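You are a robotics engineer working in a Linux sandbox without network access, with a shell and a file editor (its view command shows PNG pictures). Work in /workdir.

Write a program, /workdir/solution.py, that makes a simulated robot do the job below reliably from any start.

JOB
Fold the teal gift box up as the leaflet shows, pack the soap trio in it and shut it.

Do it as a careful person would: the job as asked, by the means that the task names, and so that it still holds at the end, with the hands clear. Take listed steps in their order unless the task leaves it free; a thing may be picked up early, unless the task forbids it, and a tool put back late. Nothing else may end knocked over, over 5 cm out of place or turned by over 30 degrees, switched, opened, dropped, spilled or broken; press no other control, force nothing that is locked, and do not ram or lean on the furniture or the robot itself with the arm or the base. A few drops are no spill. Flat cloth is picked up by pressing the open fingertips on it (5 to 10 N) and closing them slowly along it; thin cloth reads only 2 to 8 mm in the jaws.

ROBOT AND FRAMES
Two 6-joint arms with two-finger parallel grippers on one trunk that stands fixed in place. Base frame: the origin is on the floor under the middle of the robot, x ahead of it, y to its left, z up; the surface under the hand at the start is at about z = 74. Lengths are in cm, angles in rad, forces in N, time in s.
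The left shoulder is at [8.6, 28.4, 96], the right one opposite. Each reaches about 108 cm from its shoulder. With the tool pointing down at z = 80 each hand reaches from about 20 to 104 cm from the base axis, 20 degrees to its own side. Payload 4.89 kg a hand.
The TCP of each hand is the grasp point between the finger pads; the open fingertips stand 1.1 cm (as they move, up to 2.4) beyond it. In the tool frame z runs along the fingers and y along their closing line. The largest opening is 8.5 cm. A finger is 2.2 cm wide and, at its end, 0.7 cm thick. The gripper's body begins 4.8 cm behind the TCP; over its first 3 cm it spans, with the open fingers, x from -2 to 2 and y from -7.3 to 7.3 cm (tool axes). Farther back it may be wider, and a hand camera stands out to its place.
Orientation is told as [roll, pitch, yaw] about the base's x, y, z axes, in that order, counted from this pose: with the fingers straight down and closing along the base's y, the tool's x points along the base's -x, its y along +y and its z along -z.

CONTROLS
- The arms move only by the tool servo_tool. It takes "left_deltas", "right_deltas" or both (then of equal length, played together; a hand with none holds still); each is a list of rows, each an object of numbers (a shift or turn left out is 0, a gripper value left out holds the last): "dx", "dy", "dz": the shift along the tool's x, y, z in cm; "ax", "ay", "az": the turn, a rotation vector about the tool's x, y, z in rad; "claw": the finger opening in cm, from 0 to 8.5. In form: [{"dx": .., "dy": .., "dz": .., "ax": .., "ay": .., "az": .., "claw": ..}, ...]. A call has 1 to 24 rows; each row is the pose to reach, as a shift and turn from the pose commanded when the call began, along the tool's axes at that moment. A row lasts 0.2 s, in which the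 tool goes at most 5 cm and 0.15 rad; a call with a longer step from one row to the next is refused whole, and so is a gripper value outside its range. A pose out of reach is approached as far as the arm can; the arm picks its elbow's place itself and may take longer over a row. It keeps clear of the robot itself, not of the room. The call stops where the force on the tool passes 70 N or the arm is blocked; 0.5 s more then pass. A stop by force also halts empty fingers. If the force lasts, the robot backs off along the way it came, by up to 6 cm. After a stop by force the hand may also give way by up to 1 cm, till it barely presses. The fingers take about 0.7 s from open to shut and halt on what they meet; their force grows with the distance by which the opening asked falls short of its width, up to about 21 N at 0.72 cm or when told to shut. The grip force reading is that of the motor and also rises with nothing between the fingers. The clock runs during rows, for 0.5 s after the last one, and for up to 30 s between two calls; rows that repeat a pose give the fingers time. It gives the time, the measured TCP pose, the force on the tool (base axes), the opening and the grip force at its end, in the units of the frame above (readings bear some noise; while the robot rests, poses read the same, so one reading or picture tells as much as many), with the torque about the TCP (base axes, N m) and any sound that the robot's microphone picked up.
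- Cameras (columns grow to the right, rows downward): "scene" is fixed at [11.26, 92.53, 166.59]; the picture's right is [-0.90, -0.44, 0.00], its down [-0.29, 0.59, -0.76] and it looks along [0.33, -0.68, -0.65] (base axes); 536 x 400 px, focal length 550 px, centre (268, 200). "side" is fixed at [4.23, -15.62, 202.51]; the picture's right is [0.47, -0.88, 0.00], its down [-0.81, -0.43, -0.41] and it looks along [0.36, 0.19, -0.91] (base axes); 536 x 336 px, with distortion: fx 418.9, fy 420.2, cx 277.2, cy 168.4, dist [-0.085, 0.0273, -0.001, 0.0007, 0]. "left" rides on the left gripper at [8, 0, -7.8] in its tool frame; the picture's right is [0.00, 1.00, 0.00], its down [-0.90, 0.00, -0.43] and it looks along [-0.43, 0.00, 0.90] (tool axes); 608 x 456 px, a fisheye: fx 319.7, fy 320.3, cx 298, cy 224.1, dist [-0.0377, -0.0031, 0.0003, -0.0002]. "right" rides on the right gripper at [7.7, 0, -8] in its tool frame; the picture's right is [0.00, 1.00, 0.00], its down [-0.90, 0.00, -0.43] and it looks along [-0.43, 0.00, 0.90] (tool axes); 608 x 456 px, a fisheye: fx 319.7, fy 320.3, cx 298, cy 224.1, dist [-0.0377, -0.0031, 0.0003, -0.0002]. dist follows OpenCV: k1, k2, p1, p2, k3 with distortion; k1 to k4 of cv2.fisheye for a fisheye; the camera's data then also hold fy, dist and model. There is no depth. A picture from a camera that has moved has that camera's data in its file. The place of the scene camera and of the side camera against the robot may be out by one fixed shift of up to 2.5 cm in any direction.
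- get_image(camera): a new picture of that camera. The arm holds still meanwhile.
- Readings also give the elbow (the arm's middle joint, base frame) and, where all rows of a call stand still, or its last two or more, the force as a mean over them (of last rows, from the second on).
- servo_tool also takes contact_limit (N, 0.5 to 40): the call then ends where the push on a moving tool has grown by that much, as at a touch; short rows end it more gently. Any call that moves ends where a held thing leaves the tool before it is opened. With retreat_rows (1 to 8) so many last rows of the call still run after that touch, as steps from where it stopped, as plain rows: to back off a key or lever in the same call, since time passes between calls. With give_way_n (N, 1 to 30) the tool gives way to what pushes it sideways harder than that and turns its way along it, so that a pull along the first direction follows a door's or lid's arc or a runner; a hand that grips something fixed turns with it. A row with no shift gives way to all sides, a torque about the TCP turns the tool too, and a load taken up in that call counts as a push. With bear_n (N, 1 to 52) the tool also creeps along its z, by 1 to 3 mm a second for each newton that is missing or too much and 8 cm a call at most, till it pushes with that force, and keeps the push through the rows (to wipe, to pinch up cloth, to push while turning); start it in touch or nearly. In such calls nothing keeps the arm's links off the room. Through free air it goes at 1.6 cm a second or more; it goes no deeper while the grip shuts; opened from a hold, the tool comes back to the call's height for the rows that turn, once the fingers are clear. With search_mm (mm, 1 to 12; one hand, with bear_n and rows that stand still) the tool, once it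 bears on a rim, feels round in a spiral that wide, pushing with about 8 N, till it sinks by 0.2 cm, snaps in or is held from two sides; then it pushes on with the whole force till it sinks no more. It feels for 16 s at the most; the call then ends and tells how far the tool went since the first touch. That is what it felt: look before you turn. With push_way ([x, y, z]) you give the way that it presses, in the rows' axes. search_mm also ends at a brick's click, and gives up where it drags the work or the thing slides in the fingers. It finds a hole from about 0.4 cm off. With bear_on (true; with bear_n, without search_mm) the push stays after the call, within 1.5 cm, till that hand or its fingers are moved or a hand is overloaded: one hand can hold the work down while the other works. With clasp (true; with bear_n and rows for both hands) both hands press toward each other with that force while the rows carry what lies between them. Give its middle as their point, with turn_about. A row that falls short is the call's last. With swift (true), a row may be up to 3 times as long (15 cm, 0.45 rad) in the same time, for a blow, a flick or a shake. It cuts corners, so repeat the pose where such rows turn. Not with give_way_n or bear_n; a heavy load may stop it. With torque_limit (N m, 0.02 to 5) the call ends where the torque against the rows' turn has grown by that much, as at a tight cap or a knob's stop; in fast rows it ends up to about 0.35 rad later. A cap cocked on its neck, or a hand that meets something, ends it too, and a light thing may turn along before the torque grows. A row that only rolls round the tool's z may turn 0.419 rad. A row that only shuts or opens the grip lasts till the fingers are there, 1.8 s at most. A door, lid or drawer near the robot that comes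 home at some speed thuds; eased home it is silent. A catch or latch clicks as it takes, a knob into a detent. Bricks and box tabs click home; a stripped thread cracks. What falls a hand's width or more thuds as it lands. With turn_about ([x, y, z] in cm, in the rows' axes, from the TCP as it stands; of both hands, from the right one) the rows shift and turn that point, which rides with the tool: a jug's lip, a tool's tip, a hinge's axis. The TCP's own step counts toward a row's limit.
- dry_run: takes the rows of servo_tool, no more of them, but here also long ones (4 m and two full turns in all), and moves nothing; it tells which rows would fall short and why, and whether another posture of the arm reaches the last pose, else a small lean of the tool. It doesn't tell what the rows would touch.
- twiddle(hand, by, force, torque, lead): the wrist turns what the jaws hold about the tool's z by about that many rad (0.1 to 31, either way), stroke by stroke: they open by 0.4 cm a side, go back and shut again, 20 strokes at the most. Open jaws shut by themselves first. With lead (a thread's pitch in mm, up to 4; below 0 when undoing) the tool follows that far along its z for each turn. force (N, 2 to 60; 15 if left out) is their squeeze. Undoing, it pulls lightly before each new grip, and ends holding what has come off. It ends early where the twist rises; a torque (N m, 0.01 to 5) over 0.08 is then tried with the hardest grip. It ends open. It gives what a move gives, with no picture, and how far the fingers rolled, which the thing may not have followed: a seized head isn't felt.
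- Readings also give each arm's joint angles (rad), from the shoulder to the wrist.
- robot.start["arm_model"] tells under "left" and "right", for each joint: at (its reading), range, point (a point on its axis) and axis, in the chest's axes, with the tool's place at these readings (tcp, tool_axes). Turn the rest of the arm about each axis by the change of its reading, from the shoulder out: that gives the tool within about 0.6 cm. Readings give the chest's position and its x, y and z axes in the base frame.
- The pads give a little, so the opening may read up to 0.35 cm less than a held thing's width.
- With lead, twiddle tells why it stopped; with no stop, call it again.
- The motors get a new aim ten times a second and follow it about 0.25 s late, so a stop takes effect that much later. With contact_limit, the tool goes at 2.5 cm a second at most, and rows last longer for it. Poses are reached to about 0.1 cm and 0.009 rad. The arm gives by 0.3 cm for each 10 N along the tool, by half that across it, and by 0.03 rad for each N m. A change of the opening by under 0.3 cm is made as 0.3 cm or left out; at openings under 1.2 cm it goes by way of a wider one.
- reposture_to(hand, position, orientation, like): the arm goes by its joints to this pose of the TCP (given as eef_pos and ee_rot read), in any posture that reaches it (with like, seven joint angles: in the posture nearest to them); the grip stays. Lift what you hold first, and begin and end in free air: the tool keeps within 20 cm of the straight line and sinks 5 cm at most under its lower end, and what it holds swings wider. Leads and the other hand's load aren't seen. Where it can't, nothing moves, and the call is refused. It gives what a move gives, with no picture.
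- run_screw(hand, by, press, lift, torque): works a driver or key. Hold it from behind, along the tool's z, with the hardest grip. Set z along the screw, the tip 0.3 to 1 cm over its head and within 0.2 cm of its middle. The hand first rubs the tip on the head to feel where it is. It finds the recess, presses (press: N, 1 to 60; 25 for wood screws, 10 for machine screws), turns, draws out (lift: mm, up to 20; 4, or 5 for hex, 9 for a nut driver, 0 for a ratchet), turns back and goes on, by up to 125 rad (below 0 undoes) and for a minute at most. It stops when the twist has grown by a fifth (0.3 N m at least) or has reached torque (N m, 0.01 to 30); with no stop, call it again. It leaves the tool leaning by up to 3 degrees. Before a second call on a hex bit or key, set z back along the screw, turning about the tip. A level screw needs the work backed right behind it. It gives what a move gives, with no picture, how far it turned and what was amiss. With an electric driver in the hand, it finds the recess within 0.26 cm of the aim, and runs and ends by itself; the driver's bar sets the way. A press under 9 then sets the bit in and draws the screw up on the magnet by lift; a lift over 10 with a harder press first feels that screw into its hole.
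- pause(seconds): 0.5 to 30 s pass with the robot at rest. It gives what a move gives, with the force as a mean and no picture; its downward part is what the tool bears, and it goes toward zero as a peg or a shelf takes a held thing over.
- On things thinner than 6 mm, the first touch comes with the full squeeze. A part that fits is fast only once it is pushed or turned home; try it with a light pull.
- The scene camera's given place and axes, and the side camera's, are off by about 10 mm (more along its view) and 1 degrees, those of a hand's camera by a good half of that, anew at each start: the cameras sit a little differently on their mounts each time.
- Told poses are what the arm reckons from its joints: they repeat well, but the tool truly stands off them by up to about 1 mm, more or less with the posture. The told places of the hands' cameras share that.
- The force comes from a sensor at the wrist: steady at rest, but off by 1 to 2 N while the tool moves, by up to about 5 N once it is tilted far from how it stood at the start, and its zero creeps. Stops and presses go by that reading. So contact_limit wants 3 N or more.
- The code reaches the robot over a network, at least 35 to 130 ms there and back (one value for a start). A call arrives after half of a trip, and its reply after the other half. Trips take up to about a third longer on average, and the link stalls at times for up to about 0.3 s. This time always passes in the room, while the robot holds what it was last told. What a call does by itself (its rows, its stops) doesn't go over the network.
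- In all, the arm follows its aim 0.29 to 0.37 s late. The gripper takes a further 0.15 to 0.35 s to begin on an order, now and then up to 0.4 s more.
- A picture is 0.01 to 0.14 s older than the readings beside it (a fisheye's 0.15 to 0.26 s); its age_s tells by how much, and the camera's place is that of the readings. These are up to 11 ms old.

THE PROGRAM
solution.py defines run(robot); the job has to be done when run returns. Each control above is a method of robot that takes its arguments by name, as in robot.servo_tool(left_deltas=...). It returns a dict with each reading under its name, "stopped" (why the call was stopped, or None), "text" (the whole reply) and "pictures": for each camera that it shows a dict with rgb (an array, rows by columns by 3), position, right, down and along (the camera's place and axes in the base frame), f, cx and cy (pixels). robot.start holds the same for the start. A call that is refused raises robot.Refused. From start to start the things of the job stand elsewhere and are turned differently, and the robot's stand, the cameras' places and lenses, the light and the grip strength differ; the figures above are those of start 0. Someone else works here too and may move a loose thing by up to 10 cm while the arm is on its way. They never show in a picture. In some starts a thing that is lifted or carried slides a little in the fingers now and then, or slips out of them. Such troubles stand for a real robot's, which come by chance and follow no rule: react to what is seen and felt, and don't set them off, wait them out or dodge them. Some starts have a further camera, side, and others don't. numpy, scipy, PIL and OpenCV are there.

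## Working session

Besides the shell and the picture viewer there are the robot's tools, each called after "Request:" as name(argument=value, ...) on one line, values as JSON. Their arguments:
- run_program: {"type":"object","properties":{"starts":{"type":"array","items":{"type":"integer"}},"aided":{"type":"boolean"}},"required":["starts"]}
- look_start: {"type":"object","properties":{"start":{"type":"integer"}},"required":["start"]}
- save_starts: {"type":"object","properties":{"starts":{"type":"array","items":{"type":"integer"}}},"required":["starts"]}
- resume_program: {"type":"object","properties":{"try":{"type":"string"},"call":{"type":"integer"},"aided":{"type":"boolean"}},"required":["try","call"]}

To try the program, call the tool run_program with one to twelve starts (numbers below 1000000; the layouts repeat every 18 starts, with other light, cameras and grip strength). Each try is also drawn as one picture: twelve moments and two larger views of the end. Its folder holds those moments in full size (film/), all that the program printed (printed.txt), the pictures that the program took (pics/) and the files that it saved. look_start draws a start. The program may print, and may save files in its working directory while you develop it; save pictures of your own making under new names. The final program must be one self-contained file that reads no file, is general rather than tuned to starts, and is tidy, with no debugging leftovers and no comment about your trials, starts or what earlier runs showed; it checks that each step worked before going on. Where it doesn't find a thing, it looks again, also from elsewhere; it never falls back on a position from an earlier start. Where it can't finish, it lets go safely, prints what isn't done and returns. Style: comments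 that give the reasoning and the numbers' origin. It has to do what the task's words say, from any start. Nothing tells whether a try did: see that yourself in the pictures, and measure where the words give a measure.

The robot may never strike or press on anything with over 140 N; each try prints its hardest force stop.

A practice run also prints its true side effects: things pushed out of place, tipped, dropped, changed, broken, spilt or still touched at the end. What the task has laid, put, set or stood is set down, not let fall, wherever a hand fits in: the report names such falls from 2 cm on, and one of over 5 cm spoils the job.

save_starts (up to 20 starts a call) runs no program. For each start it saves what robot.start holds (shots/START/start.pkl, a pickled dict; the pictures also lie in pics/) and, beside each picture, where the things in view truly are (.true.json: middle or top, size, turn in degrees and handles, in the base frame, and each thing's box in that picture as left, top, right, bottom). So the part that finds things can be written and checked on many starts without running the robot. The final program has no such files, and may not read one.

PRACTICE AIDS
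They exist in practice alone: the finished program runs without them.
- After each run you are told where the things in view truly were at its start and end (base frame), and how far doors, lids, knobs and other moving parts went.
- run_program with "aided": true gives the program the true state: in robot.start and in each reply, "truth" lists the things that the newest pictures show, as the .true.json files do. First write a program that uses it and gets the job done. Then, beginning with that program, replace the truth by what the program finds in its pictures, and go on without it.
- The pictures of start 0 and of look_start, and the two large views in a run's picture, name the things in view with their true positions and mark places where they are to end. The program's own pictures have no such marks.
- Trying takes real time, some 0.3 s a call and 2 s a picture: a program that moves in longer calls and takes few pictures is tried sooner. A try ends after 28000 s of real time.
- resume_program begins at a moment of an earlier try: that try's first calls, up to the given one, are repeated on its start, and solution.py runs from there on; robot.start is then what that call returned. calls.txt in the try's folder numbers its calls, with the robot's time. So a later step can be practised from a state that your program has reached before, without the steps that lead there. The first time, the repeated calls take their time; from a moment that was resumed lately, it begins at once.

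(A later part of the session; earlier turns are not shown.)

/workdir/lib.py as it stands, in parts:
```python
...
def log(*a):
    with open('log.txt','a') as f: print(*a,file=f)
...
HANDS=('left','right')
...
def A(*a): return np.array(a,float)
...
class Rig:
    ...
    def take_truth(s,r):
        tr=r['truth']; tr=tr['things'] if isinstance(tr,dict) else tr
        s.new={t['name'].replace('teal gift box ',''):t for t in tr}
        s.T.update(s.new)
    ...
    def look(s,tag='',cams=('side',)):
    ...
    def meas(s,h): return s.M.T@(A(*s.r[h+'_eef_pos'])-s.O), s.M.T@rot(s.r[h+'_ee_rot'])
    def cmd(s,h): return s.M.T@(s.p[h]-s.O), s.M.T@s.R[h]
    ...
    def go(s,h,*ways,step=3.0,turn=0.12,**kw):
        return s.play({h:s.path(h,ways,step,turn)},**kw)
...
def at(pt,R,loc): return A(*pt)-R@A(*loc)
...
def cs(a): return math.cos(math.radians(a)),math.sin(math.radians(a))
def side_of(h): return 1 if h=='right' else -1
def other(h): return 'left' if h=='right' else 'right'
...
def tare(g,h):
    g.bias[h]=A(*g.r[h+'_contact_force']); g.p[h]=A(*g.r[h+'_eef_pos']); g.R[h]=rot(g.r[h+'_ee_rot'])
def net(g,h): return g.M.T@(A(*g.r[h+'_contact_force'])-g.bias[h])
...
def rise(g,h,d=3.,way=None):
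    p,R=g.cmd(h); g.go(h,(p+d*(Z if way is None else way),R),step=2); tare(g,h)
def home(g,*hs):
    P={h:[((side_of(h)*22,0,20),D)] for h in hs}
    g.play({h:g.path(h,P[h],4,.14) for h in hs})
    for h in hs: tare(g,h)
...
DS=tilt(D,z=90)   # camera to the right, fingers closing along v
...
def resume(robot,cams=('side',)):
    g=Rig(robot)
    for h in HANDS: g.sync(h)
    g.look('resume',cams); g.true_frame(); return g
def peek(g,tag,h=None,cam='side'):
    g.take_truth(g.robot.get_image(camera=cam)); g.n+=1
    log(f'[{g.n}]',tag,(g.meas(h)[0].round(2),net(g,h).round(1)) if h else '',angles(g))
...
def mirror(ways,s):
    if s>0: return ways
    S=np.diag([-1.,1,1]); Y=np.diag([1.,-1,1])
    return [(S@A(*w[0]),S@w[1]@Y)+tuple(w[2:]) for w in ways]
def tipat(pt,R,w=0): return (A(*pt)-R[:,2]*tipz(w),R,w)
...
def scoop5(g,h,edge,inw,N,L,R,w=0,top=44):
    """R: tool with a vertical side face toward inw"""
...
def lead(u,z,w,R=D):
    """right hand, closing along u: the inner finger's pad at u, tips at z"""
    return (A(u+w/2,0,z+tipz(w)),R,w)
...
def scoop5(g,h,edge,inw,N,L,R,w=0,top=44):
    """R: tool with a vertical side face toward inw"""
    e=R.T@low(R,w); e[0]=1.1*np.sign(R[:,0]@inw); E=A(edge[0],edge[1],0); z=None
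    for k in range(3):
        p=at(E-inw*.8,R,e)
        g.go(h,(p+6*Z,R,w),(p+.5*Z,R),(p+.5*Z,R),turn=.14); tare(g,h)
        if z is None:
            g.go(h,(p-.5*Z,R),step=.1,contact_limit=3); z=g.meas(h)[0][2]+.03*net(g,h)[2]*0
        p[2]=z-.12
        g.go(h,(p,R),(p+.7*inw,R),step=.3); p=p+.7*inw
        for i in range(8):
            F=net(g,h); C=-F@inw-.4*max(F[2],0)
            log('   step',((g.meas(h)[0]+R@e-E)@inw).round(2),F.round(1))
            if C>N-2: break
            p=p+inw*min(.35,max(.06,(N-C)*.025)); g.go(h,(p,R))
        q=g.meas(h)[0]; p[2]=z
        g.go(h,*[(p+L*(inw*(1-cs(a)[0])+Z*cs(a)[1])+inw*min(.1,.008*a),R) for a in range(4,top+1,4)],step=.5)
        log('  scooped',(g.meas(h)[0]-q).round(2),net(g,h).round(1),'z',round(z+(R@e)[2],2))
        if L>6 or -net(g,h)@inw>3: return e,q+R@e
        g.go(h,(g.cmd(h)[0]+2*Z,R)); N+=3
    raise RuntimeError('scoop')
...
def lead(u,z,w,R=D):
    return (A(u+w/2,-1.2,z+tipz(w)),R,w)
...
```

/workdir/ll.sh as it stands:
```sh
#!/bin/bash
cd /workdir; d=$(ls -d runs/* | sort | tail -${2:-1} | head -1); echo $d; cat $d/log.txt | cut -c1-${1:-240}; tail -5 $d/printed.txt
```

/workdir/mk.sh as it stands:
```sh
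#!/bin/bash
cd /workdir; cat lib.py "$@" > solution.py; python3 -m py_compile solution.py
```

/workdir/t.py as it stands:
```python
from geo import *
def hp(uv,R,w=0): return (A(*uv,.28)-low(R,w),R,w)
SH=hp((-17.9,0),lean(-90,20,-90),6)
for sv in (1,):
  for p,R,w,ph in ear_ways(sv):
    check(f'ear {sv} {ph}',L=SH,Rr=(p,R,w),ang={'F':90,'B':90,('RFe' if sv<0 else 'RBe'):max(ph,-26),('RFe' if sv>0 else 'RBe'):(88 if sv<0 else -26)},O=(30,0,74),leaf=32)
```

```bash
cd /workdir && ./ll.sh 190 | sed 's/array//g'; tail -1 runs/034*/calls.txt
```

```text
runs/034_start1
[2] LOOK resume: ([40.6, 3.7, 74.1], -87.0, 0) LFe=-26 RFe=-26 LBe=-27 RBe=-27 Lo=0 Lt=0 Li=-0 Ro=0 Rt=-0 Ri=0 Lw=0 Rw=0 tuck=1
[9] ear top (([-6.48,  2.25,  3.8 ]), ([-0.2, -0.5, -0.6])) F=90 B=82 LFe=-26 RFe=-26 LBe=155 RBe=-27 lid=1
[12] ear rest (([-18.57,  -3.43,  11.85]), ([ 1.5,  0. , -1. ])) F=90 LFe=-26 RFe=-26 LBe=88 RBe=-27
[15] ear top (([-6.36, -3.02,  3.91]), ([-0.7, -0.3,  0.6])) F=86 B=82 LFe=156 RFe=-26 LBe=88 RBe=-27
[18] ear rest (([-17.85,  -0.86,  12.91]), ([ 0.2, -0.9,  0.1])) B=82 LFe=89 RFe=-26 LBe=88 RBe=-27
[22] LOOK ears: ([40.6, 3.7, 74.1], -87.0, 0) LFe=89 RFe=-26 LBe=88 RBe=-27 Lo=-0 Lt=0 Li=0 Ro=0 Rt=-0 Ri=0 Lw=0 Rw=0 tuck=1
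[29] ear top (([6.43, 2.28, 3.69]), ([-0.8, -0.6,  2.1])) F=83 B=83 LFe=89 RFe=-26 LBe=88 RBe=156 lid=1
[32] ear rest (([18.46, -3.43, 11.91]), ([-1.4, -0.4,  1.9])) B=83 LFe=89 RFe=-26 LBe=88 RBe=89
[35] ear top (([ 6.36, -2.94,  3.89]), ([0.5, 0.4, 0.3])) F=87 B=83 LFe=89 RFe=156 LBe=88 RBe=89
[38] ear rest (([17.85, -0.77, 12.94]), ([-0.4,  0.1, -0.2])) B=83 LFe=89 RFe=89 LBe=88 RBe=89
[45] nudged (([20.45, 11.53, 13.55]), ([ 0.8,  0.5, -2.4])) F=90 B=86 LFe=89 LBe=88 RBe=89
[49] LOOK ears: ([40.7, 3.7, 74.2], -87.0, 0) LFe=89 RFe=89 LBe=88 RBe=89 Lo=0 Lt=-0 Li=0 Ro=0 Rt=-0 Ri=0 Lw=0 Rw=0 tuck=1
   step -0.27 [ 3.9 -0.9  5.1]
   step -0.11 [ 7.4 -0.1  5.7]
   step -0.11 [9.  2.3 2.7]
   step -0.1 [11.7  0.8  3.6]
  scooped [-4.07 -0.05  8.21] [ 0.5  0.1 -0.4] z 0.04
[62] scooped (([17.48,  0.  , 10.6 ]), ([ 0.5,  0.1, -0.4])) F=90 B=86 LFe=89 RFe=89 LBe=88 RBe=89 Rt=1 Ri=-2 lid=1
[64] side 0 w=0.0 [] (([14.57, -1.18, 11.35]), ([-0.3,  0.6, -0.4])) F=90 B=86 LFe=89 RFe=89 LBe=88 RBe=89 Rt=1 Ri=-2 lid=1
[66] side 1 w=0.0 [] (([13.08, -1.23, 11.5 ]), ([ 0.2,  0.5, -0.3])) F=90 B=86 LFe=89 RFe=89 LBe=88 RBe=89 Rt=1 Ri=-2 lid=1
[68] side 2 w=6.08 [] (([16.04, -1.18, 11.15]), ([ 0. ,  0.2, -0.2])) F=90 B=86 LFe=89 RFe=89 LBe=88 RBe=89 Rt=1 Ri=-2 lid=1
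[70] side 3 w=6.08 [] (([12.58, -1.2 , 11.36]), ([ 0.1,  0.2, -0.3])) F=90 B=86 LFe=89 RFe=89 LBe=88 RBe=89 Rt=1 Ri=-2 lid=1
[72] side 4 w=6.08 [] (([10.6 , -1.17, 10.91]), ([ 0.3,  0.8, -0.4])) F=90 B=86 LFe=89 RFe=89 LBe=88 RBe=89 Rt=1 lid=1
[74] side 5 w=6.08 [] (([ 9.13, -1.22,  9.5 ]), ([0.1, 0.8, 0.2])) F=90 B=86 LFe=89 RFe=89 LBe=88 RBe=89 Rt=1 lid=1
[76] side 6 w=6.08 [] (([ 8.07, -1.2 ,  7.85]), ([0.4, 0.7, 0.1])) F=90 B=86 LFe=89 RFe=89 LBe=88 RBe=89 Rt=1 Ri=-2 lid=1
[78] side 7 w=6.08 [] (([ 7.93, -1.2 ,  6.28]), ([0.3, 0.1, 0.2])) F=90 B=86 LFe=89 RFe=89 LBe=88 RBe=89 Rt=1 Ri=-2 lid=1
[80] side 8 w=4.56 [] (([ 7.46, -1.17,  5.74]), ([0.3, 0.3, 0.5])) F=90 B=86 LFe=89 RFe=89 LBe=88 RBe=89 Rt=1 Ri=-2 lid=1
[82] side 9 w=4.16 [] (([ 7.61, -1.18,  4.48]), ([ 0. ,  0.6, -0.1])) F=90 B=86 LFe=89 RFe=89 LBe=88 RBe=89 Rt=1 Ri=-2 lid=1
[84] side 10 w=3.28 [] (([ 7.93, -1.24,  3.5 ]), ([-0.2,  0.5, -0.4])) F=90 B=86 LFe=89 RFe=89 LBe=88 RBe=89 Rt=1 Ri=-2 lid=1
[86] side 11 w=2.08 [] (([ 8.5 , -1.15,  3.33]), ([-0.3,  0.3, -0.3])) F=90 B=86 LFe=89 RFe=89 LBe=88 RBe=89 Rt=1 Ri=-2 lid=1
[88] side 12 w=0.92 [] (([ 9.05, -1.17,  3.27]), ([-0.3,  0.2, -0.6])) F=90 B=86 LFe=89 RFe=89 LBe=88 RBe=89 Rt=1 Ri=-2 lid=1
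[93] LOOK side: ([40.7, 3.7, 74.1], -87.0, 0) LFe=89 RFe=89 LBe=88 RBe=89 Lo=0 Lt=-0 Li=0 Ro=0 Rt=1 Ri=-2 Lw=0 Rw=0 tuck=1
220 353.6 s get_image
```

```bash
cd /workdir && sed -n 176,190p runs/034*/calls.txt | tr '\n' ';'; cat > e1.py <<'EOF'
def trial(g,h,N,step,fine,extra=0):
    R=DS; inw=-U; L=11.1; e=A(-1.1,0,2.36); E=A(20.35,0,0); p=at(E-inw*.8,R,e)
    g.go(h,(p+4*Z,R,0),(p+.5*Z,R),(p+.5*Z,R),turn=.14); tare(g,h)
    g.go(h,(p-.5*Z,R),step=.1,contact_limit=3); z=g.meas(h)[0][2]; log('N',N,'step',step,'z',round(z-2.36,2),net(g,h).round(1))
    p[2]=z-.12
    g.go(h,(p,R),(p+.7*inw,R),step=.3); p=p+.7*inw
    for i in range(8):
        F=net(g,h); C=-F@inw-.4*max(F[2],0)
        log('   step',((g.meas(h)[0]+R@e-E)@inw).round(2),(g.meas(h)[0]-p).round(2),F.round(1))
        if C>N-2: break
        p=p+inw*min(.35,max(.06,(N-C)*.025)); g.go(h,(p,R))
    q=g.meas(h)[0]; p[2]=z
    for a in fine:
        t=p+L*(inw*(1-cs(a)[0])+Z*cs(a)[1])+inw*(.008*a+extra)
        g.go(h,(t,R),step=step); g.take_truth(g.robot.get_image(camera='right'))
        log('  a',a,(g.meas(h)[0]-q).round(2),(g.meas(h)[0]-t).round(2),net(g,h).round(1),[g.new[k]['now'] for k in ('right outer wall','right wall top','right inner wall') if k in g.new])
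    g.go(h,(g.cmd(h)[0]-inw+Z,R))
def run(robot):
    g=resume(robot,('left','right','side')); h='right'
    g.go(h,((24,0,14),DS,0),step=4,turn=.14)
    trial(g,h,10,.1,(1,2,4,8,12)); trial(g,h,10,.5,(4,8,12)); trial(g,h,15,.5,(4,8,12)); trial(g,h,15,.5,(12,))
EOF
./mk.sh e1.py
```

```text
176 300.7 s get_image;177 302.7 s servo_tool;178 304.4 s servo_tool;179 305.6 s servo_tool;180 307.2 s servo_tool;181 310.4 s servo_tool;182 312.1 s servo_tool;183 314.2 s servo_tool;184 315.8 s servo_tool;185 316.8 s servo_tool;186 317.8 s servo_tool;187 318.7 s servo_tool;188 324.3 s servo_tool;189 324.4 s get_image;190 326.2 s servo_tool;
```

Request:
resume_program(try="034_start1", call=180, aided=true)

```text
start 1: the program ran to its end; ended at 368 s after 56 calls; force stops 0; side effects: soap box is still touched; picture: runs/035_start1/film.png
truly, at the start (base frame, cm): teal gift box middle [39.3, 22.1, 74.1], turned -88.0 degrees; soap trio middle [49.3, -8.7, 75.4], turned -147.0 degrees; teal gift box inside top [39.7, 22.1, 74.3], turned -88.0 degrees; teal gift box right lid wing middle [56.1, 12.5, 74.1], turned to 0.0 degrees (shut 90.0, open 0.0); teal gift box right back ear middle [47.8, 10.9, 74.1], turned to 0.0 degrees (shut 90.0, open 0.0); leaflet middle [81.5, 4.7, 87.3], turned -91.0 degrees; teal gift box left lid wing middle [55.5, 32.7, 74.1], turned to 0.0 degrees (shut 90.0, open 0.0); teal gift box left back ear middle [47.1, 33.8, 74.1], turned to 0.0 degrees (shut 90.0, open 0.0); teal gift box left inner wall middle [38.8, 40.0, 74.1], turned to 0.0 degrees (shut 90.0, open 0.0); teal gift box right inner wall middle [39.8, 4.2, 74.1], turned to 0.0 degrees (shut 90.0, open 0.0); teal gift box right wall top middle [39.7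, 7.2, 74.1], turned to 0.0 degrees (shut 90.0, open 0.0); teal gift box left wall top middle [38.8, 37.1, 74.1], turned to 0.0 degrees (shut 90.0, open 0.0); teal gift box right outer wall middle [39.6, 10.1, 74.1], turned to -0.0 degrees (shut 90.0, open 0.0); teal gift box left outer wall middle [38.9, 34.1, 74.1], turned to -0.0 degrees (shut 90.0, open 0.0); teal gift box lid middle [55.7, 22.6, 74.1], turned to -0.0 degrees (shut 90.0, open 0.0); teal gift box back wall middle [47.6, 22.4, 74.1], turned to -0.0 degrees (shut 90.0, open 0.0)
truly, at the end (base frame, cm): teal gift box middle [40.7, 3.9, 74.1], turned -87.0 degrees; soap trio middle [52.1, -31.1, 75.4], turned -90.0 degrees; teal gift box inside top [41.1, 3.9, 74.3], turned -87.0 degrees; teal gift box front wall middle [35.0, 3.5, 76.8], turned to 90.0 degrees (shut 90.0, open 0.0); teal gift box left front ear middle [37.0, 12.7, 76.7], turned to 89.2 degrees (shut 90.0, open 0.0); teal gift box right inner wall middle [41.7, -14.0, 74.2], turned to 0.2 degrees (shut 90.0, open 0.0); teal gift box left back ear middle [43.5, 13.1, 76.8], turned to 88.4 degrees (shut 90.0, open 0.0); teal gift box back wall middle [46.5, 4.2, 76.8], turned to 86.2 degrees (shut 90.0, open 0.0); teal gift box right wall top middle [41.6, -11.1, 74.2], turned to 0.0 degrees (shut 90.0, open 0.0); teal gift box left outer wall middle [40.0, 15.8, 74.2], turned to 0.1 degrees (shut 90.0, open 0.0); teal gift box right outer wall middle [41.4, -8.1, 74.2], turned to 0.0 degrees (shut 90.0, open 0.0); teal gift box lid middle [46.9, 4.2, 84.9], turned to 1.1 degrees (shut 90.0, open 0.0); teal gift box left wall top middle [39.8, 18.8, 74.2], turned to -0.3 degrees (shut 90.0, open 0.0); teal gift box right front ear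 middle [38.0, -5.3, 76.7], turned to 89.1 degrees (shut 90.0, open 0.0); teal gift box right back ear middle [44.6, -4.9, 76.8], turned to 89.3 degrees (shut 90.0, open 0.0); teal gift box left lid wing middle [46.3, 14.3, 85.0], turned to 0.4 degrees (shut 90.0, open 0.0)
truly, parts that move: teal gift box right lid wing turns from 90 (shut) to 0 (open) degrees: 0 at the start, 0 to 0.1 on the way, 0.1 at the end; teal gift box right back ear turns from 90 (shut) to 0 (open) degrees: 0 at the start, -26.7 to 155.6 on the way, 89.3 at the end; teal gift box left lid wing turns from 90 (shut) to 0 (open) degrees: 0 at the start, 0 to 0.4 on the way, 0.4 at the end; teal gift box left back ear turns from 90 (shut) to 0 (open) degrees: 0 at the start, -26.7 to 154.8 on the way, 88.4 at the end; teal gift box left inner wall turns from 90 (shut) to 0 (open) degrees: 0 at the start, 0 to 0.4 on the way, 0.3 at the end; teal gift box right inner wall turns from 90 (shut) to 0 (open) degrees: 0 at the start, 0 to 13.1 on the way, 0.2 at the end; teal gift box right wall top turns from 90 (shut) to 0 (open) degrees: 0 at the start, -0.4 to 12.7 on the way, 0 at the end; teal gift box left wall top turns from 90 (shut) to 0 (open) degrees: 0 at the start, -0.3 to 0.3 on the way, -0.3 at the end
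```

```bash
cd /workdir && ./ll.sh 150 | sed 's/array//g'
```

```text
runs/035_start1
[3] LOOK resume: ([40.7, 3.7, 74.1], -87.0, 0) F=90 B=86 LFe=89 RFe=89 LBe=88 RBe=89 Lo=0 Lt=-0 Li=0 Ro=0 lid=1 Lw=0 Rw=0
N 10 step 0.1 z 0.02 [0.3 0.1 0.1]
   step -0.19 [0.09 0.03 0.13] [ 3.7 -0.5  5.7]
   step -0.07 [0.18 0.01 0.13] [ 8.6 -0.1  3.7]
   step -0.07 [0.26 0.01 0.13] [ 8.5 -0.   3.8]
   step -0.06 [0.32 0.01 0.14] [13.   0.7  3.8]
  a 1 [0.   0.   0.08] [ 0.33  0.01 -0.09] [12.9  1.5  0. ] [0.3, 0.1, 0.3]
  a 2 [-0.02 -0.02  0.3 ] [ 0.32 -0.   -0.07] [12.8  1.4  0.4] [1.0, 0.5, 0.3]
  a 4 [-0.05 -0.02  0.7 ] [ 0.33 -0.   -0.05] [12.2  1.2  0. ] [1.5, 2.2, 2.0]
  a 8 [-0.2  -0.01  1.5 ] [ 0.29  0.01 -0.02] [10.4  0.9  1.2] [-0.0, 8.0, 8.0]
  a 12 [-0.42  0.02  2.26] [ 0.24  0.03 -0.03] [ 8.3 -1.   1.1] [0.1, 12.3, 12.1]
N 10 step 0.5 z 0.03 [-0.1  0.5  0.6]
   step -0.13 [0.03 0.08 0.12] [ 1.3 -0.8  3.5]
   step -0.08 [0.24 0.06 0.12] [7.2 0.1 3.9]
   step -0.07 [0.34 0.07 0.12] [10.2 -1.3  4.3]
  a 4 [-0.06  0.    0.73] [ 0.33  0.08 -0.04] [11.3  1.4  0.6] [2.5, 1.6, 1.2]
  a 8 [-0.21  0.01  1.5 ] [ 0.3   0.09 -0.04] [10.2 -0.6  1.2] [-0.0, 8.1, 8.1]
  a 12 [-0.47 -0.    2.34] [0.2  0.07 0.03] [7.5 0.2 1.6] [0.7, 12.2, 11.9]
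N 15 step 0.5 z 0.04 [0.  0.5 0. ]
   step -0.15 [0.05 0.07 0.1 ] [ 3.5 -1.4  5.9]
   step -0.04 [0.29 0.09 0.12] [10.3 -1.4  4.2]
   step -0.02 [0.43 0.09 0.13] [15.3 -1.7  7.2]
   step -0.02 [0.49 0.09 0.13] [17.1  0.5  6.7]
  a 4 [-0.18  0.03  0.69] [ 0.37  0.12 -0.07] [13.4 -0.8  0. ] [0.1, 3.8, 3.8]
  a 8 [-0.34  0.02  1.5 ] [ 0.32  0.11 -0.03] [12.2 -1.4  1.5] [-0.0, 8.2, 8.4]
  a 12 [-0.57  0.04  2.27] [ 0.26  0.13 -0.03] [ 9.7 -0.7  1.6] [-0.0, 12.5, 12.6]
N 15 step 0.5 z 0.02 [-0.7  0.  -0.1]
   step -0.25 [0.15 0.04 0.12] [3.3 0.3 5.3]
   step 0.05 [0.19 0.02 0.12] [ 6.9 -1.8  5.6]
   step 0.08 [0.42 0.01 0.13] [15.5 -1.9  7. ]
   step 0.08 [0.48 0.01 0.13] [15.5 -1.7  6.6]
   step 0.09 [0.53 0.01 0.13] [18.5 -3.3  7.2]
  a 12 [-0.51  0.01  2.36] [0.36 0.02 0.06] [10.5  0.1  2.1] [-0.0, 12.7, 13.1]
```

```bash
cd /workdir && cat >> lib.py <<'EOF'
def side_ways():
    f=lambda u,z,R=DS:tipat((u+1.1,-1.2,z),R)
    W=[f(17.2,3.3),f(15.3,5.6),f(13,7.4),f(11.2,8.5),f(11.4,8.5,D),lead(12.5,8.6,6)]
    W+=[lead(u,z,6) for u,z in ((9.5,9),(7.5,8.7),(6,7.5),(5,5.9),(4.9,4.4))]
    W+=[lead(5.1,3.6,4.6),lead(5.4,2.2,4.2),lead(6.2,1.2,3.3),lead(7.4,.9,2.1),lead(8.5,.9,.95)]
    return W
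def do_side(g,h,cam=None):
    s=side_of(h); R=mirror([(Z,DS)],s)[0][1]; cam=cam or other(h)
    g.go(h,((s*24,0,14),R,0),step=4,turn=.14)
    e,E=scoop5(g,h,(s*20.42,-.3),-U*s,14,5.4,R); peek(g,'scooped',h,cam)
    for k,w in enumerate(mirror(side_ways(),s)):
        g.go(h,w,step=.8); peek(g,'side %d w=%s %s'%(k,g.r[h+'_width'],[l for l in g.r['text'].split('\n') if 'sound' in l or 'click' in l]),h,cam)
EOF
sed -i 's/if L>6 or -net(g,h)@inw>3: return/if -net(g,h)@inw>2: return/' lib.py
cat > e1.py <<'EOF'
def run(robot):
    g=resume(robot,('left','right','side'))
    do_side(g,'right')
    p,R=g.cmd('right'); g.go('right',(p,R,3),(p,R,3),(p+8*Z,R)); rise(g,'left',8); home(g,*HANDS); g.look('side',('left','right'))
EOF
./mk.sh e1.py
```

```text
(no output)
```

Request:
resume_program(try="034_start1", call=180, aided=true)

```text
start 1: the program ran to its end; ended at 357 s after 48 calls; force stops 0; side effects: none; picture: runs/036_start1/film.png
truly, at the start (base frame, cm): teal gift box middle [39.3, 22.1, 74.1], turned -88.0 degrees; soap trio middle [49.3, -8.7, 75.4], turned -147.0 degrees; teal gift box inside top [39.7, 22.1, 74.3], turned -88.0 degrees; teal gift box right lid wing middle [56.1, 12.5, 74.1], turned to 0.0 degrees (shut 90.0, open 0.0); teal gift box right back ear middle [47.8, 10.9, 74.1], turned to 0.0 degrees (shut 90.0, open 0.0); leaflet middle [81.5, 4.7, 87.3], turned -91.0 degrees; teal gift box left lid wing middle [55.5, 32.7, 74.1], turned to 0.0 degrees (shut 90.0, open 0.0); teal gift box left back ear middle [47.1, 33.8, 74.1], turned to 0.0 degrees (shut 90.0, open 0.0); teal gift box left inner wall middle [38.8, 40.0, 74.1], turned to 0.0 degrees (shut 90.0, open 0.0); teal gift box right inner wall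 middle [39.8, 4.2, 74.1], turned to 0.0 degrees (shut 90.0, open 0.0); teal gift box right wall top middle [39.7, 7.2, 74.1], turned to 0.0 degrees (shut 90.0, open 0.0); teal gift box left wall top middle [38.8, 37.1, 74.1], turned to 0.0 degrees (shut 90.0, open 0.0); teal gift box right outer wall middle [39.6, 10.1, 74.1], turned to -0.0 degrees (shut 90.0, open 0.0); teal gift box left outer wall middle [38.9, 34.1, 74.1], turned to -0.0 degrees (shut 90.0, open 0.0); teal gift box lid middle [55.7, 22.6, 74.1], turned to -0.0 degrees (shut 90.0, open 0.0); teal gift box back wall middle [47.6, 22.4, 74.1], turned to -0.0 degrees (shut 90.0, open 0.0)
truly, at the end (base frame, cm): teal gift box middle [40.6, 3.7, 74.1], turned -87.0 degrees; soap trio middle [52.1, -31.1, 75.4], turned -90.0 degrees; teal gift box inside top [41.0, 3.8, 74.3], turned -87.0 degrees; teal gift box left lid wing middle [46.3, 14.2, 85.1], turned to 0.4 degrees (shut 90.0, open 0.0); teal gift box right lid wing middle [47.4, -6.0, 85.1], turned to 0.1 degrees (shut 90.0, open 0.0); teal gift box right wall top middle [41.3, -8.9, 78.7], turned to 24.9 degrees (shut 90.0, open 0.0); teal gift box right inner wall middle [41.2, -6.7, 80.2], turned to 75.0 degrees (shut 90.0, open 0.0); teal gift box left inner wall middle [39.7, 21.6, 74.2], turned to 0.3 degrees (shut 90.0, open 0.0); teal gift box left wall top middle [39.8, 18.7, 74.2], turned to -0.3 degrees (shut 90.0, open 0.0); teal gift box right outer wall middle [41.3, -7.2, 76.2], turned to 51.8 degrees (shut 90.0, open 0.0); teal gift box left back ear middle [43.5, 13.0, 76.8], turned to 88.4 degrees (shut 90.0, open 0.0); teal gift box left front ear middle [37.0, 12.6, 76.7], turned to 89.1 degrees (shut 90.0, open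 0.0); teal gift box right back ear middle [44.5, -5.1, 76.8], turned to 88.2 degrees (shut 90.0, open 0.0); teal gift box right front ear middle [38.0, -5.5, 76.7], turned to 89.1 degrees (shut 90.0, open 0.0); teal gift box left outer wall middle [40.0, 15.7, 74.2], turned to 0.1 degrees (shut 90.0, open 0.0); teal gift box tuck flap middle [47.1, 4.1, 92.7], turned to 0.8 degrees (shut 90.0, open 0.0)
truly, parts that move: teal gift box right lid wing turns from 90 (shut) to 0 (open) degrees: 0 at the start, 0 to 0.1 on the way, 0.1 at the end; teal gift box right back ear turns from 90 (shut) to 0 (open) degrees: 0 at the start, 0 to 90.1 on the way, 88.2 at the end; teal gift box left lid wing turns from 90 (shut) to 0 (open) degrees: 0 at the start, 0 to 0.4 on the way, 0.4 at the end; teal gift box left back ear turns from 90 (shut) to 0 (open) degrees: 0 at the start, 0 to 88.5 on the way, 88.4 at the end; teal gift box left inner wall turns from 90 (shut) to 0 (open) degrees: 0 at the start, 0 to 0.3 on the way, 0.3 at the end; teal gift box right inner wall turns from 90 (shut) to 0 (open) degrees: 0 at the start, 0 to 135.2 on the way, 75 at the end; teal gift box right wall top turns from 90 (shut) to 0 (open) degrees: 0 at the start, -0.4 to 52.4 on the way, 24.9 at the end; teal gift box left wall top turns from 90 (shut) to 0 (open) degrees: 0 at the start, -0.3 to 0 on the way, -0.3 at the end
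```

```bash
cd /workdir && ./ll.sh 190 | sed 's/array//g; s/LFe=89 //; s/LBe=88 //'; tail -1 runs/036*/calls.txt
```

```text
runs/036_start1
[3] LOOK resume: ([40.7, 3.7, 74.1], -87.0, 0) F=90 B=86 RFe=89 RBe=89 Lo=0 Lt=-0 Li=0 Ro=0 lid=1 Lw=0 Rw=0
   step -0.04 [ 1.8 -0.6  2.8]
   step -0.01 [11.1 -2.2  7. ]
   step -0.0 [15.3 -1.7  6.8]
  scooped [-1.87  0.01  3.75] [4.  0.3 1.6] z 0.01
[11] scooped (([19.65, -0.29,  6.14]), ([4. , 0.3, 1.6])) F=90 B=86 RFe=89 RBe=89 Rt=14 Ri=36 lid=1
[13] side 0 w=0.0 [] (([18.28, -1.17,  5.66]), ([2.5, 0.2, 0.6])) F=90 B=86 RFe=89 RBe=89 Ro=6 Rt=14 Ri=48 lid=1
[15] side 1 w=0.0 [] (([16.33, -1.15,  7.94]), ([ 1.4, -0.2, -1.1])) F=90 B=86 RFe=89 RBe=89 Ro=25 Rt=12 Ri=46 lid=1
[17] side 2 w=0.0 [] (([14.05, -1.21,  9.78]), ([ 1.9, -0.8,  0.9])) F=90 B=86 RFe=89 RBe=89 Ro=47 Rt=10 Ri=40 lid=1
[19] side 3 w=0.0 [] (([12.23, -1.21, 10.85]), ([ 1.6,  0.7, -0.8])) F=90 B=86 RFe=89 RBe=89 Ro=64 Rt=7 Ri=33 lid=1
[21] side 4 w=0.0 [] (([12.47, -1.12, 10.87]), ([ 0.8,  0.4, -0.8])) F=90 B=86 RFe=89 RBe=89 Ro=64 Rt=6 Ri=32 lid=1
[23] side 5 w=6.04 [] (([15.42, -1.19, 10.5 ]), ([ 0.6, -0. , -0.1])) F=90 B=86 RFe=89 RBe=89 Ro=63 Rt=6 Ri=33 lid=1
[25] side 6 w=6.0 [] (([12.43, -1.14, 10.91]), ([ 1.5, -0.2, -0.5])) F=90 B=86 RFe=89 RBe=89 Ro=80 Rt=6 Ri=33 lid=1
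[27] side 7 w=6.0 [] (([10.48, -1.13, 10.61]), ([ 1.2, -0.5, -0.2])) F=90 B=86 RFe=90 RBe=90 Ro=90 Rt=8 Ri=35 lid=1
[29] side 8 w=6.08 [] (([ 8.97, -1.17,  9.43]), ([1.5, 0.9, 1. ])) F=90 B=86 RFe=90 RBe=90 Ro=90 Rt=15 Ri=49 lid=1
[31] side 9 w=6.16 [] (([ 7.93, -1.18,  7.91]), ([1.2, 0.5, 1.8])) F=90 B=86 RFe=90 RBe=90 Ro=90 Rt=17 Ri=70 lid=1
[33] side 10 w=6.12 [] (([ 7.84, -1.19,  6.4 ]), ([ 0.9, -0.1,  1.8])) F=90 B=86 RFe=90 RBe=90 Ro=90 Rt=16 Ri=95 lid=1
[35] side 11 w=4.64 [] (([ 7.36, -1.11,  5.82]), ([ 0.1, -0. ,  1.2])) F=90 B=86 RFe=90 RBe=89 Ro=89 Rt=15 Ri=108 lid=1
[37] side 12 w=4.28 [] (([ 7.41, -1.09,  4.42]), ([ 0.3, -1.8, -0.2])) F=90 B=86 RFe=89 RBe=89 Ro=88 Rt=12 Ri=122 lid=1
[39] side 13 w=3.32 [] (([ 7.75, -1.02,  3.54]), ([-1.1,  2. ,  0.9])) F=90 B=86 RFe=90 RBe=89 Ro=89 Rt=12 Ri=135 lid=1
[41] side 14 w=2.24 [] (([ 8.31, -1.06,  3.38]), ([-4.9,  2.9,  0.3])) F=90 B=86 RFe=90 RBe=90 Ro=90 Rt=29 Ri=133 lid=1
[43] side 15 w=1.16 [] (([ 8.86, -1.11,  3.28]), ([-6.1,  2.7, -0.4])) F=90 B=86 RFe=90 RBe=90 Ro=90 Rt=52 Ri=124 lid=1
[48] LOOK side: ([40.6, 3.7, 74.1], -87.0, 0) RFe=89 RBe=88 Lo=0 Lt=-0 Li=0 Ro=52 Rt=25 Ri=75 Lw=0 Rw=0 tuck=1
228 357.2 s get_image
```

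```bash
cd /workdir && cat >> lib.py <<'EOF'
def side_ways():
    f=lambda u,z,R=DS:tipat((u+1.1,-1.2,z),R)
    W=[f(17.2,3.3),f(15.3,5.6),f(13,7.2),f(13,7.2,D),lead(14.2,7,6)]
    W+=[lead(u,z,6) for u,z in ((11.5,6.6),(10,6.3),(9.2,5.7),(8.7,4.9),(8,4.9),(7,5),(5.3,4.6))]
    W+=[lead(5.1,3.6,4.6),lead(5.4,2.2,4.2),lead(6.2,1.2,3.3),lead(7.4,.9,2.1),lead(8.2,.9,1.3),lead(8.7,.9,.6)]
    return W
EOF
./mk.sh e1.py
```

```text
(no output)
```

Request:
resume_program(try="034_start1", call=180, aided=true)

```text
start 1: the program ran to its end; ended at 360 s after 52 calls; force stops 0; side effects: none; picture: runs/037_start1/film.png
truly, at the start (base frame, cm): teal gift box middle [39.3, 22.1, 74.1], turned -88.0 degrees; soap trio middle [49.3, -8.7, 75.4], turned -147.0 degrees; teal gift box inside top [39.7, 22.1, 74.3], turned -88.0 degrees; teal gift box right lid wing middle [56.1, 12.5, 74.1], turned to 0.0 degrees (shut 90.0, open 0.0); teal gift box right back ear middle [47.8, 10.9, 74.1], turned to 0.0 degrees (shut 90.0, open 0.0); leaflet middle [81.5, 4.7, 87.3], turned -91.0 degrees; teal gift box left lid wing middle [55.5, 32.7, 74.1], turned to 0.0 degrees (shut 90.0, open 0.0); teal gift box left back ear middle [47.1, 33.8, 74.1], turned to 0.0 degrees (shut 90.0, open 0.0); teal gift box left inner wall middle [38.8, 40.0, 74.1], turned to 0.0 degrees (shut 90.0, open 0.0); teal gift box right inner wall middle [39.8, 4.2, 74.1], turned to 0.0 degrees (shut 90.0, open 0.0); teal gift box right wall top middle [39.7, 7.2, 74.1], turned to 0.0 degrees (shut 90.0, open 0.0); teal gift box left wall top middle [38.8, 37.1, 74.1], turned to 0.0 degrees (shut 90.0, open 0.0); teal gift box right outer wall middle [39.6, 10.1, 74.1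], turned to -0.0 degrees (shut 90.0, open 0.0); teal gift box left outer wall middle [38.9, 34.1, 74.1], turned to -0.0 degrees (shut 90.0, open 0.0); teal gift box lid middle [55.7, 22.6, 74.1], turned to -0.0 degrees (shut 90.0, open 0.0); teal gift box back wall middle [47.6, 22.4, 74.1], turned to -0.0 degrees (shut 90.0, open 0.0)
truly, at the end (base frame, cm): teal gift box middle [40.7, 3.8, 74.1], turned -87.0 degrees; soap trio middle [52.1, -31.1, 75.4], turned -90.0 degrees; teal gift box inside top [41.1, 3.8, 74.3], turned -87.0 degrees; teal gift box left lid wing middle [46.3, 14.3, 85.0], turned to 0.4 degrees (shut 90.0, open 0.0); teal gift box right lid wing middle [47.5, -6.0, 85.0], turned to 0.1 degrees (shut 90.0, open 0.0); teal gift box right wall top middle [41.2, -5.2, 79.5], turned to 74.8 degrees (shut 90.0, open 0.0); teal gift box left inner wall middle [39.6, 21.7, 74.2], turned to 0.3 degrees (shut 90.0, open 0.0); teal gift box left wall top middle [39.8, 18.7, 74.2], turned to -0.3 degrees (shut 90.0, open 0.0); teal gift box right outer wall middle [41.2, -5.6, 76.8], turned to 89.7 degrees (shut 90.0, open 0.0); teal gift box right inner wall middle [41.2, -4.9, 77.0], turned to 104.1 degrees (shut 90.0, open 0.0); teal gift box left back ear middle [43.5, 13.0, 76.8], turned to 88.4 degrees (shut 90.0, open 0.0); teal gift box right back ear middle [44.5, -5.0, 76.8], turned to 89.5 degrees (shut 90.0, open 0.0); teal gift box left front ear middle [37.0, 12.6, 76.7], turned to 89.1 degrees (shut 90.0, open 0.0); teal gift box right front ear middle [38.0, -5.4, 76.7], turned to 89.5 degrees (shut 90.0, open 0.0); teal gift box left outer wall middle [40.0, 15.8, 74.2], turned to 0.1 degrees (shut 90.0, open 0.0); teal gift box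 tuck flap middle [47.2, 4.2, 92.7], turned to 0.8 degrees (shut 90.0, open 0.0)
truly, parts that move: teal gift box right lid wing turns from 90 (shut) to 0 (open) degrees: 0 at the start, 0 to 0.1 on the way, 0.1 at the end; teal gift box right back ear turns from 90 (shut) to 0 (open) degrees: 0 at the start, 0 to 90.8 on the way, 89.5 at the end; teal gift box left lid wing turns from 90 (shut) to 0 (open) degrees: 0 at the start, 0 to 0.4 on the way, 0.4 at the end; teal gift box left back ear turns from 90 (shut) to 0 (open) degrees: 0 at the start, 0 to 88.5 on the way, 88.4 at the end; teal gift box left inner wall turns from 90 (shut) to 0 (open) degrees: 0 at the start, 0 to 0.3 on the way, 0.3 at the end; teal gift box right inner wall turns from 90 (shut) to 0 (open) degrees: 0 at the start, 0 to 108.9 on the way, 104.1 at the end; teal gift box right wall top turns from 90 (shut) to 0 (open) degrees: 0 at the start, -0.4 to 95.9 on the way, 74.8 at the end; teal gift box left wall top turns from 90 (shut) to 0 (open) degrees: 0 at the start, -0.3 to 0 on the way, -0.3 at the end
```

```bash
cd /workdir && ./ll.sh 190 | sed 's/array//g; s/LFe=89 //; s/LBe=88 //'; tail -1 runs/037*/calls.txt
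```

```text
runs/037_start1
[3] LOOK resume: ([40.7, 3.7, 74.1], -87.0, 0) F=90 B=86 RFe=89 RBe=89 Lo=0 Lt=-0 Li=0 Ro=0 lid=1 Lw=0 Rw=0
   step -0.04 [ 1.8 -0.6  2.8]
   step -0.01 [11.1 -2.2  7. ]
   step -0.0 [15.3 -1.7  6.8]
  scooped [-1.87  0.01  3.75] [4.  0.3 1.6] z 0.01
[11] scooped (([19.65, -0.29,  6.14]), ([4. , 0.3, 1.6])) F=90 B=86 RFe=89 RBe=89 Rt=14 Ri=36 lid=1
[13] side 0 w=0.0 [] (([18.28, -1.17,  5.66]), ([2.5, 0.2, 0.6])) F=90 B=86 RFe=89 RBe=89 Ro=6 Rt=14 Ri=48 lid=1
[15] side 1 w=0.0 [] (([16.33, -1.15,  8.  ]), ([ 1.5, -0.2, -1.1])) F=90 B=86 RFe=89 RBe=89 Ro=25 Rt=12 Ri=46 lid=1
[17] side 2 w=0.0 [] (([14.05, -1.21,  9.56]), ([ 2.3, -0.6,  0.5])) F=90 B=86 RFe=89 RBe=89 Ro=44 Rt=12 Ri=46 lid=1
[19] side 3 w=0.0 [] (([14.05, -1.18,  9.55]), ([ 0.7,  0.3, -0.6])) F=90 B=86 RFe=89 RBe=89 Ro=51 Rt=7 Ri=36 lid=1
[21] side 4 w=6.0 [] (([17.17, -1.19,  8.92]), ([ 0.7,  0.3, -1.1])) F=90 B=86 RFe=89 RBe=89 Ro=53 Rt=6 Ri=32 lid=1
[23] side 5 w=6.0 [] (([14.41, -1.16,  8.68]), ([1.8, 0.4, 2.7])) F=90 B=86 RFe=89 RBe=89 Ro=70 Rt=10 Ri=41 lid=1
[25] side 6 w=6.0 [] (([12.92, -1.17,  8.35]), ([1.2, 0.1, 1.9])) F=90 B=86 RFe=89 RBe=89 Ro=89 Rt=6 Ri=31 lid=1
[27] side 7 w=6.16 [] (([12.12, -1.15,  7.91]), ([1.3, 0.1, 6.3])) F=90 B=86 RFe=90 RBe=90 Ro=90 Rt=9 Ri=37 lid=1
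[29] side 8 w=6.28 [] (([11.62, -1.17,  7.06]), ([1.3, 0.3, 6.7])) F=90 B=86 RFe=90 RBe=90 Ro=90 Rt=12 Ri=42 lid=1
[31] side 9 w=6.24 [] (([11.06, -1.16,  6.88]), ([5.1, 1.2, 2.1])) F=90 B=86 RFe=90 RBe=91 Ro=90 Rt=18 Ri=43 lid=1
[33] side 10 w=6.33 [] (([10.07, -1.18,  7.  ]), ([4. , 0.4, 2.1])) F=90 B=86 RFe=90 RBe=91 Ro=90 Rt=19 Ri=43 lid=1
[35] side 11 w=6.36 [] (([ 8.3 , -1.18,  6.6 ]), ([3.1, 0.5, 2.5])) F=90 B=86 RFe=90 RBe=91 Ro=90 Rt=32 Ri=47 lid=1
[37] side 12 w=5.0 [] (([ 7.35, -1.15,  5.93]), ([ 0.1, -2.5,  5. ])) F=90 B=86 RFe=90 RBe=90 Ro=90 Rt=48 Ri=55 lid=1
[39] side 13 w=4.36 [] (([ 7.46, -1.12,  4.51]), ([-0.2,  0.5,  2.3])) F=90 B=86 RFe=90 RBe=89 Ro=89 Rt=92 Ri=51 lid=1
[41] side 14 w=3.28 [] (([ 7.81, -1.14,  3.57]), ([-0.8,  0.3,  1.1])) F=90 B=86 RFe=89 RBe=89 Ro=89 Rt=96 Ri=55 lid=1
[43] side 15 w=2.4 [] (([ 8.27, -1.15,  3.35]), ([-4.4, -0.4,  1.8])) F=90 B=86 RFe=89 RBe=89 Ro=89 Rt=92 Ri=70 lid=1
[45] side 16 w=1.56 [] (([ 8.66, -1.11,  3.44]), ([-4.3, -1. ,  4.1])) F=90 B=86 RFe=90 RBe=89 Ro=89 Rt=73 Ri=99 lid=1
[47] side 17 w=0.92 [] (([ 8.95, -1.12,  3.45]), ([-1.6,  0.4,  4.4])) F=90 B=86 RFe=90 RBe=90 Ro=90 Rt=71 Ri=109 lid=1
[52] LOOK side: ([40.7, 3.8, 74.1], -87.0, 0) RFe=90 RBe=90 Lo=0 Lt=-0 Li=0 Ro=90 Rt=75 Ri=104 Lw=0 Rw=0 tuck=1
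232 360.0 s get_image
```

```bash
cd /workdir && ls && wc -l lib.py e1.py geo.py && cat mk.sh ll.sh tt.sh && cat e1.py
```

```text
__pycache__
cam.py
e1.py
geo.py
lib.py
ll.sh
mk.sh
mont.py
pics
runs
shots
solution.py
start0
t.py
tt.sh
v
  582 lib.py
    4 e1.py
   98 geo.py
  684 total
#!/bin/bash
cd /workdir; cat lib.py "$@" > solution.py; python3 -m py_compile solution.py
#!/bin/bash
cd /workdir; d=$(ls -d runs/* | sort | tail -${2:-1} | head -1); echo $d; cat $d/log.txt | cut -c1-${1:-240}; tail -5 $d/printed.txt
python3 t.py | sed 's/ (floor:[-0-9.]*)//; s/grip-grip/gg/; s/grip-arm/ga/; s/arm-arm/aa/'
def run(robot):
    g=resume(robot,('left','right','side'))
    do_side(g,'right')
    p,R=g.cmd('right'); g.go('right',(p,R,3),(p,R,3),(p+8*Z,R)); rise(g,'left',8); home(g,*HANDS); g.look('side',('left','right'))
```

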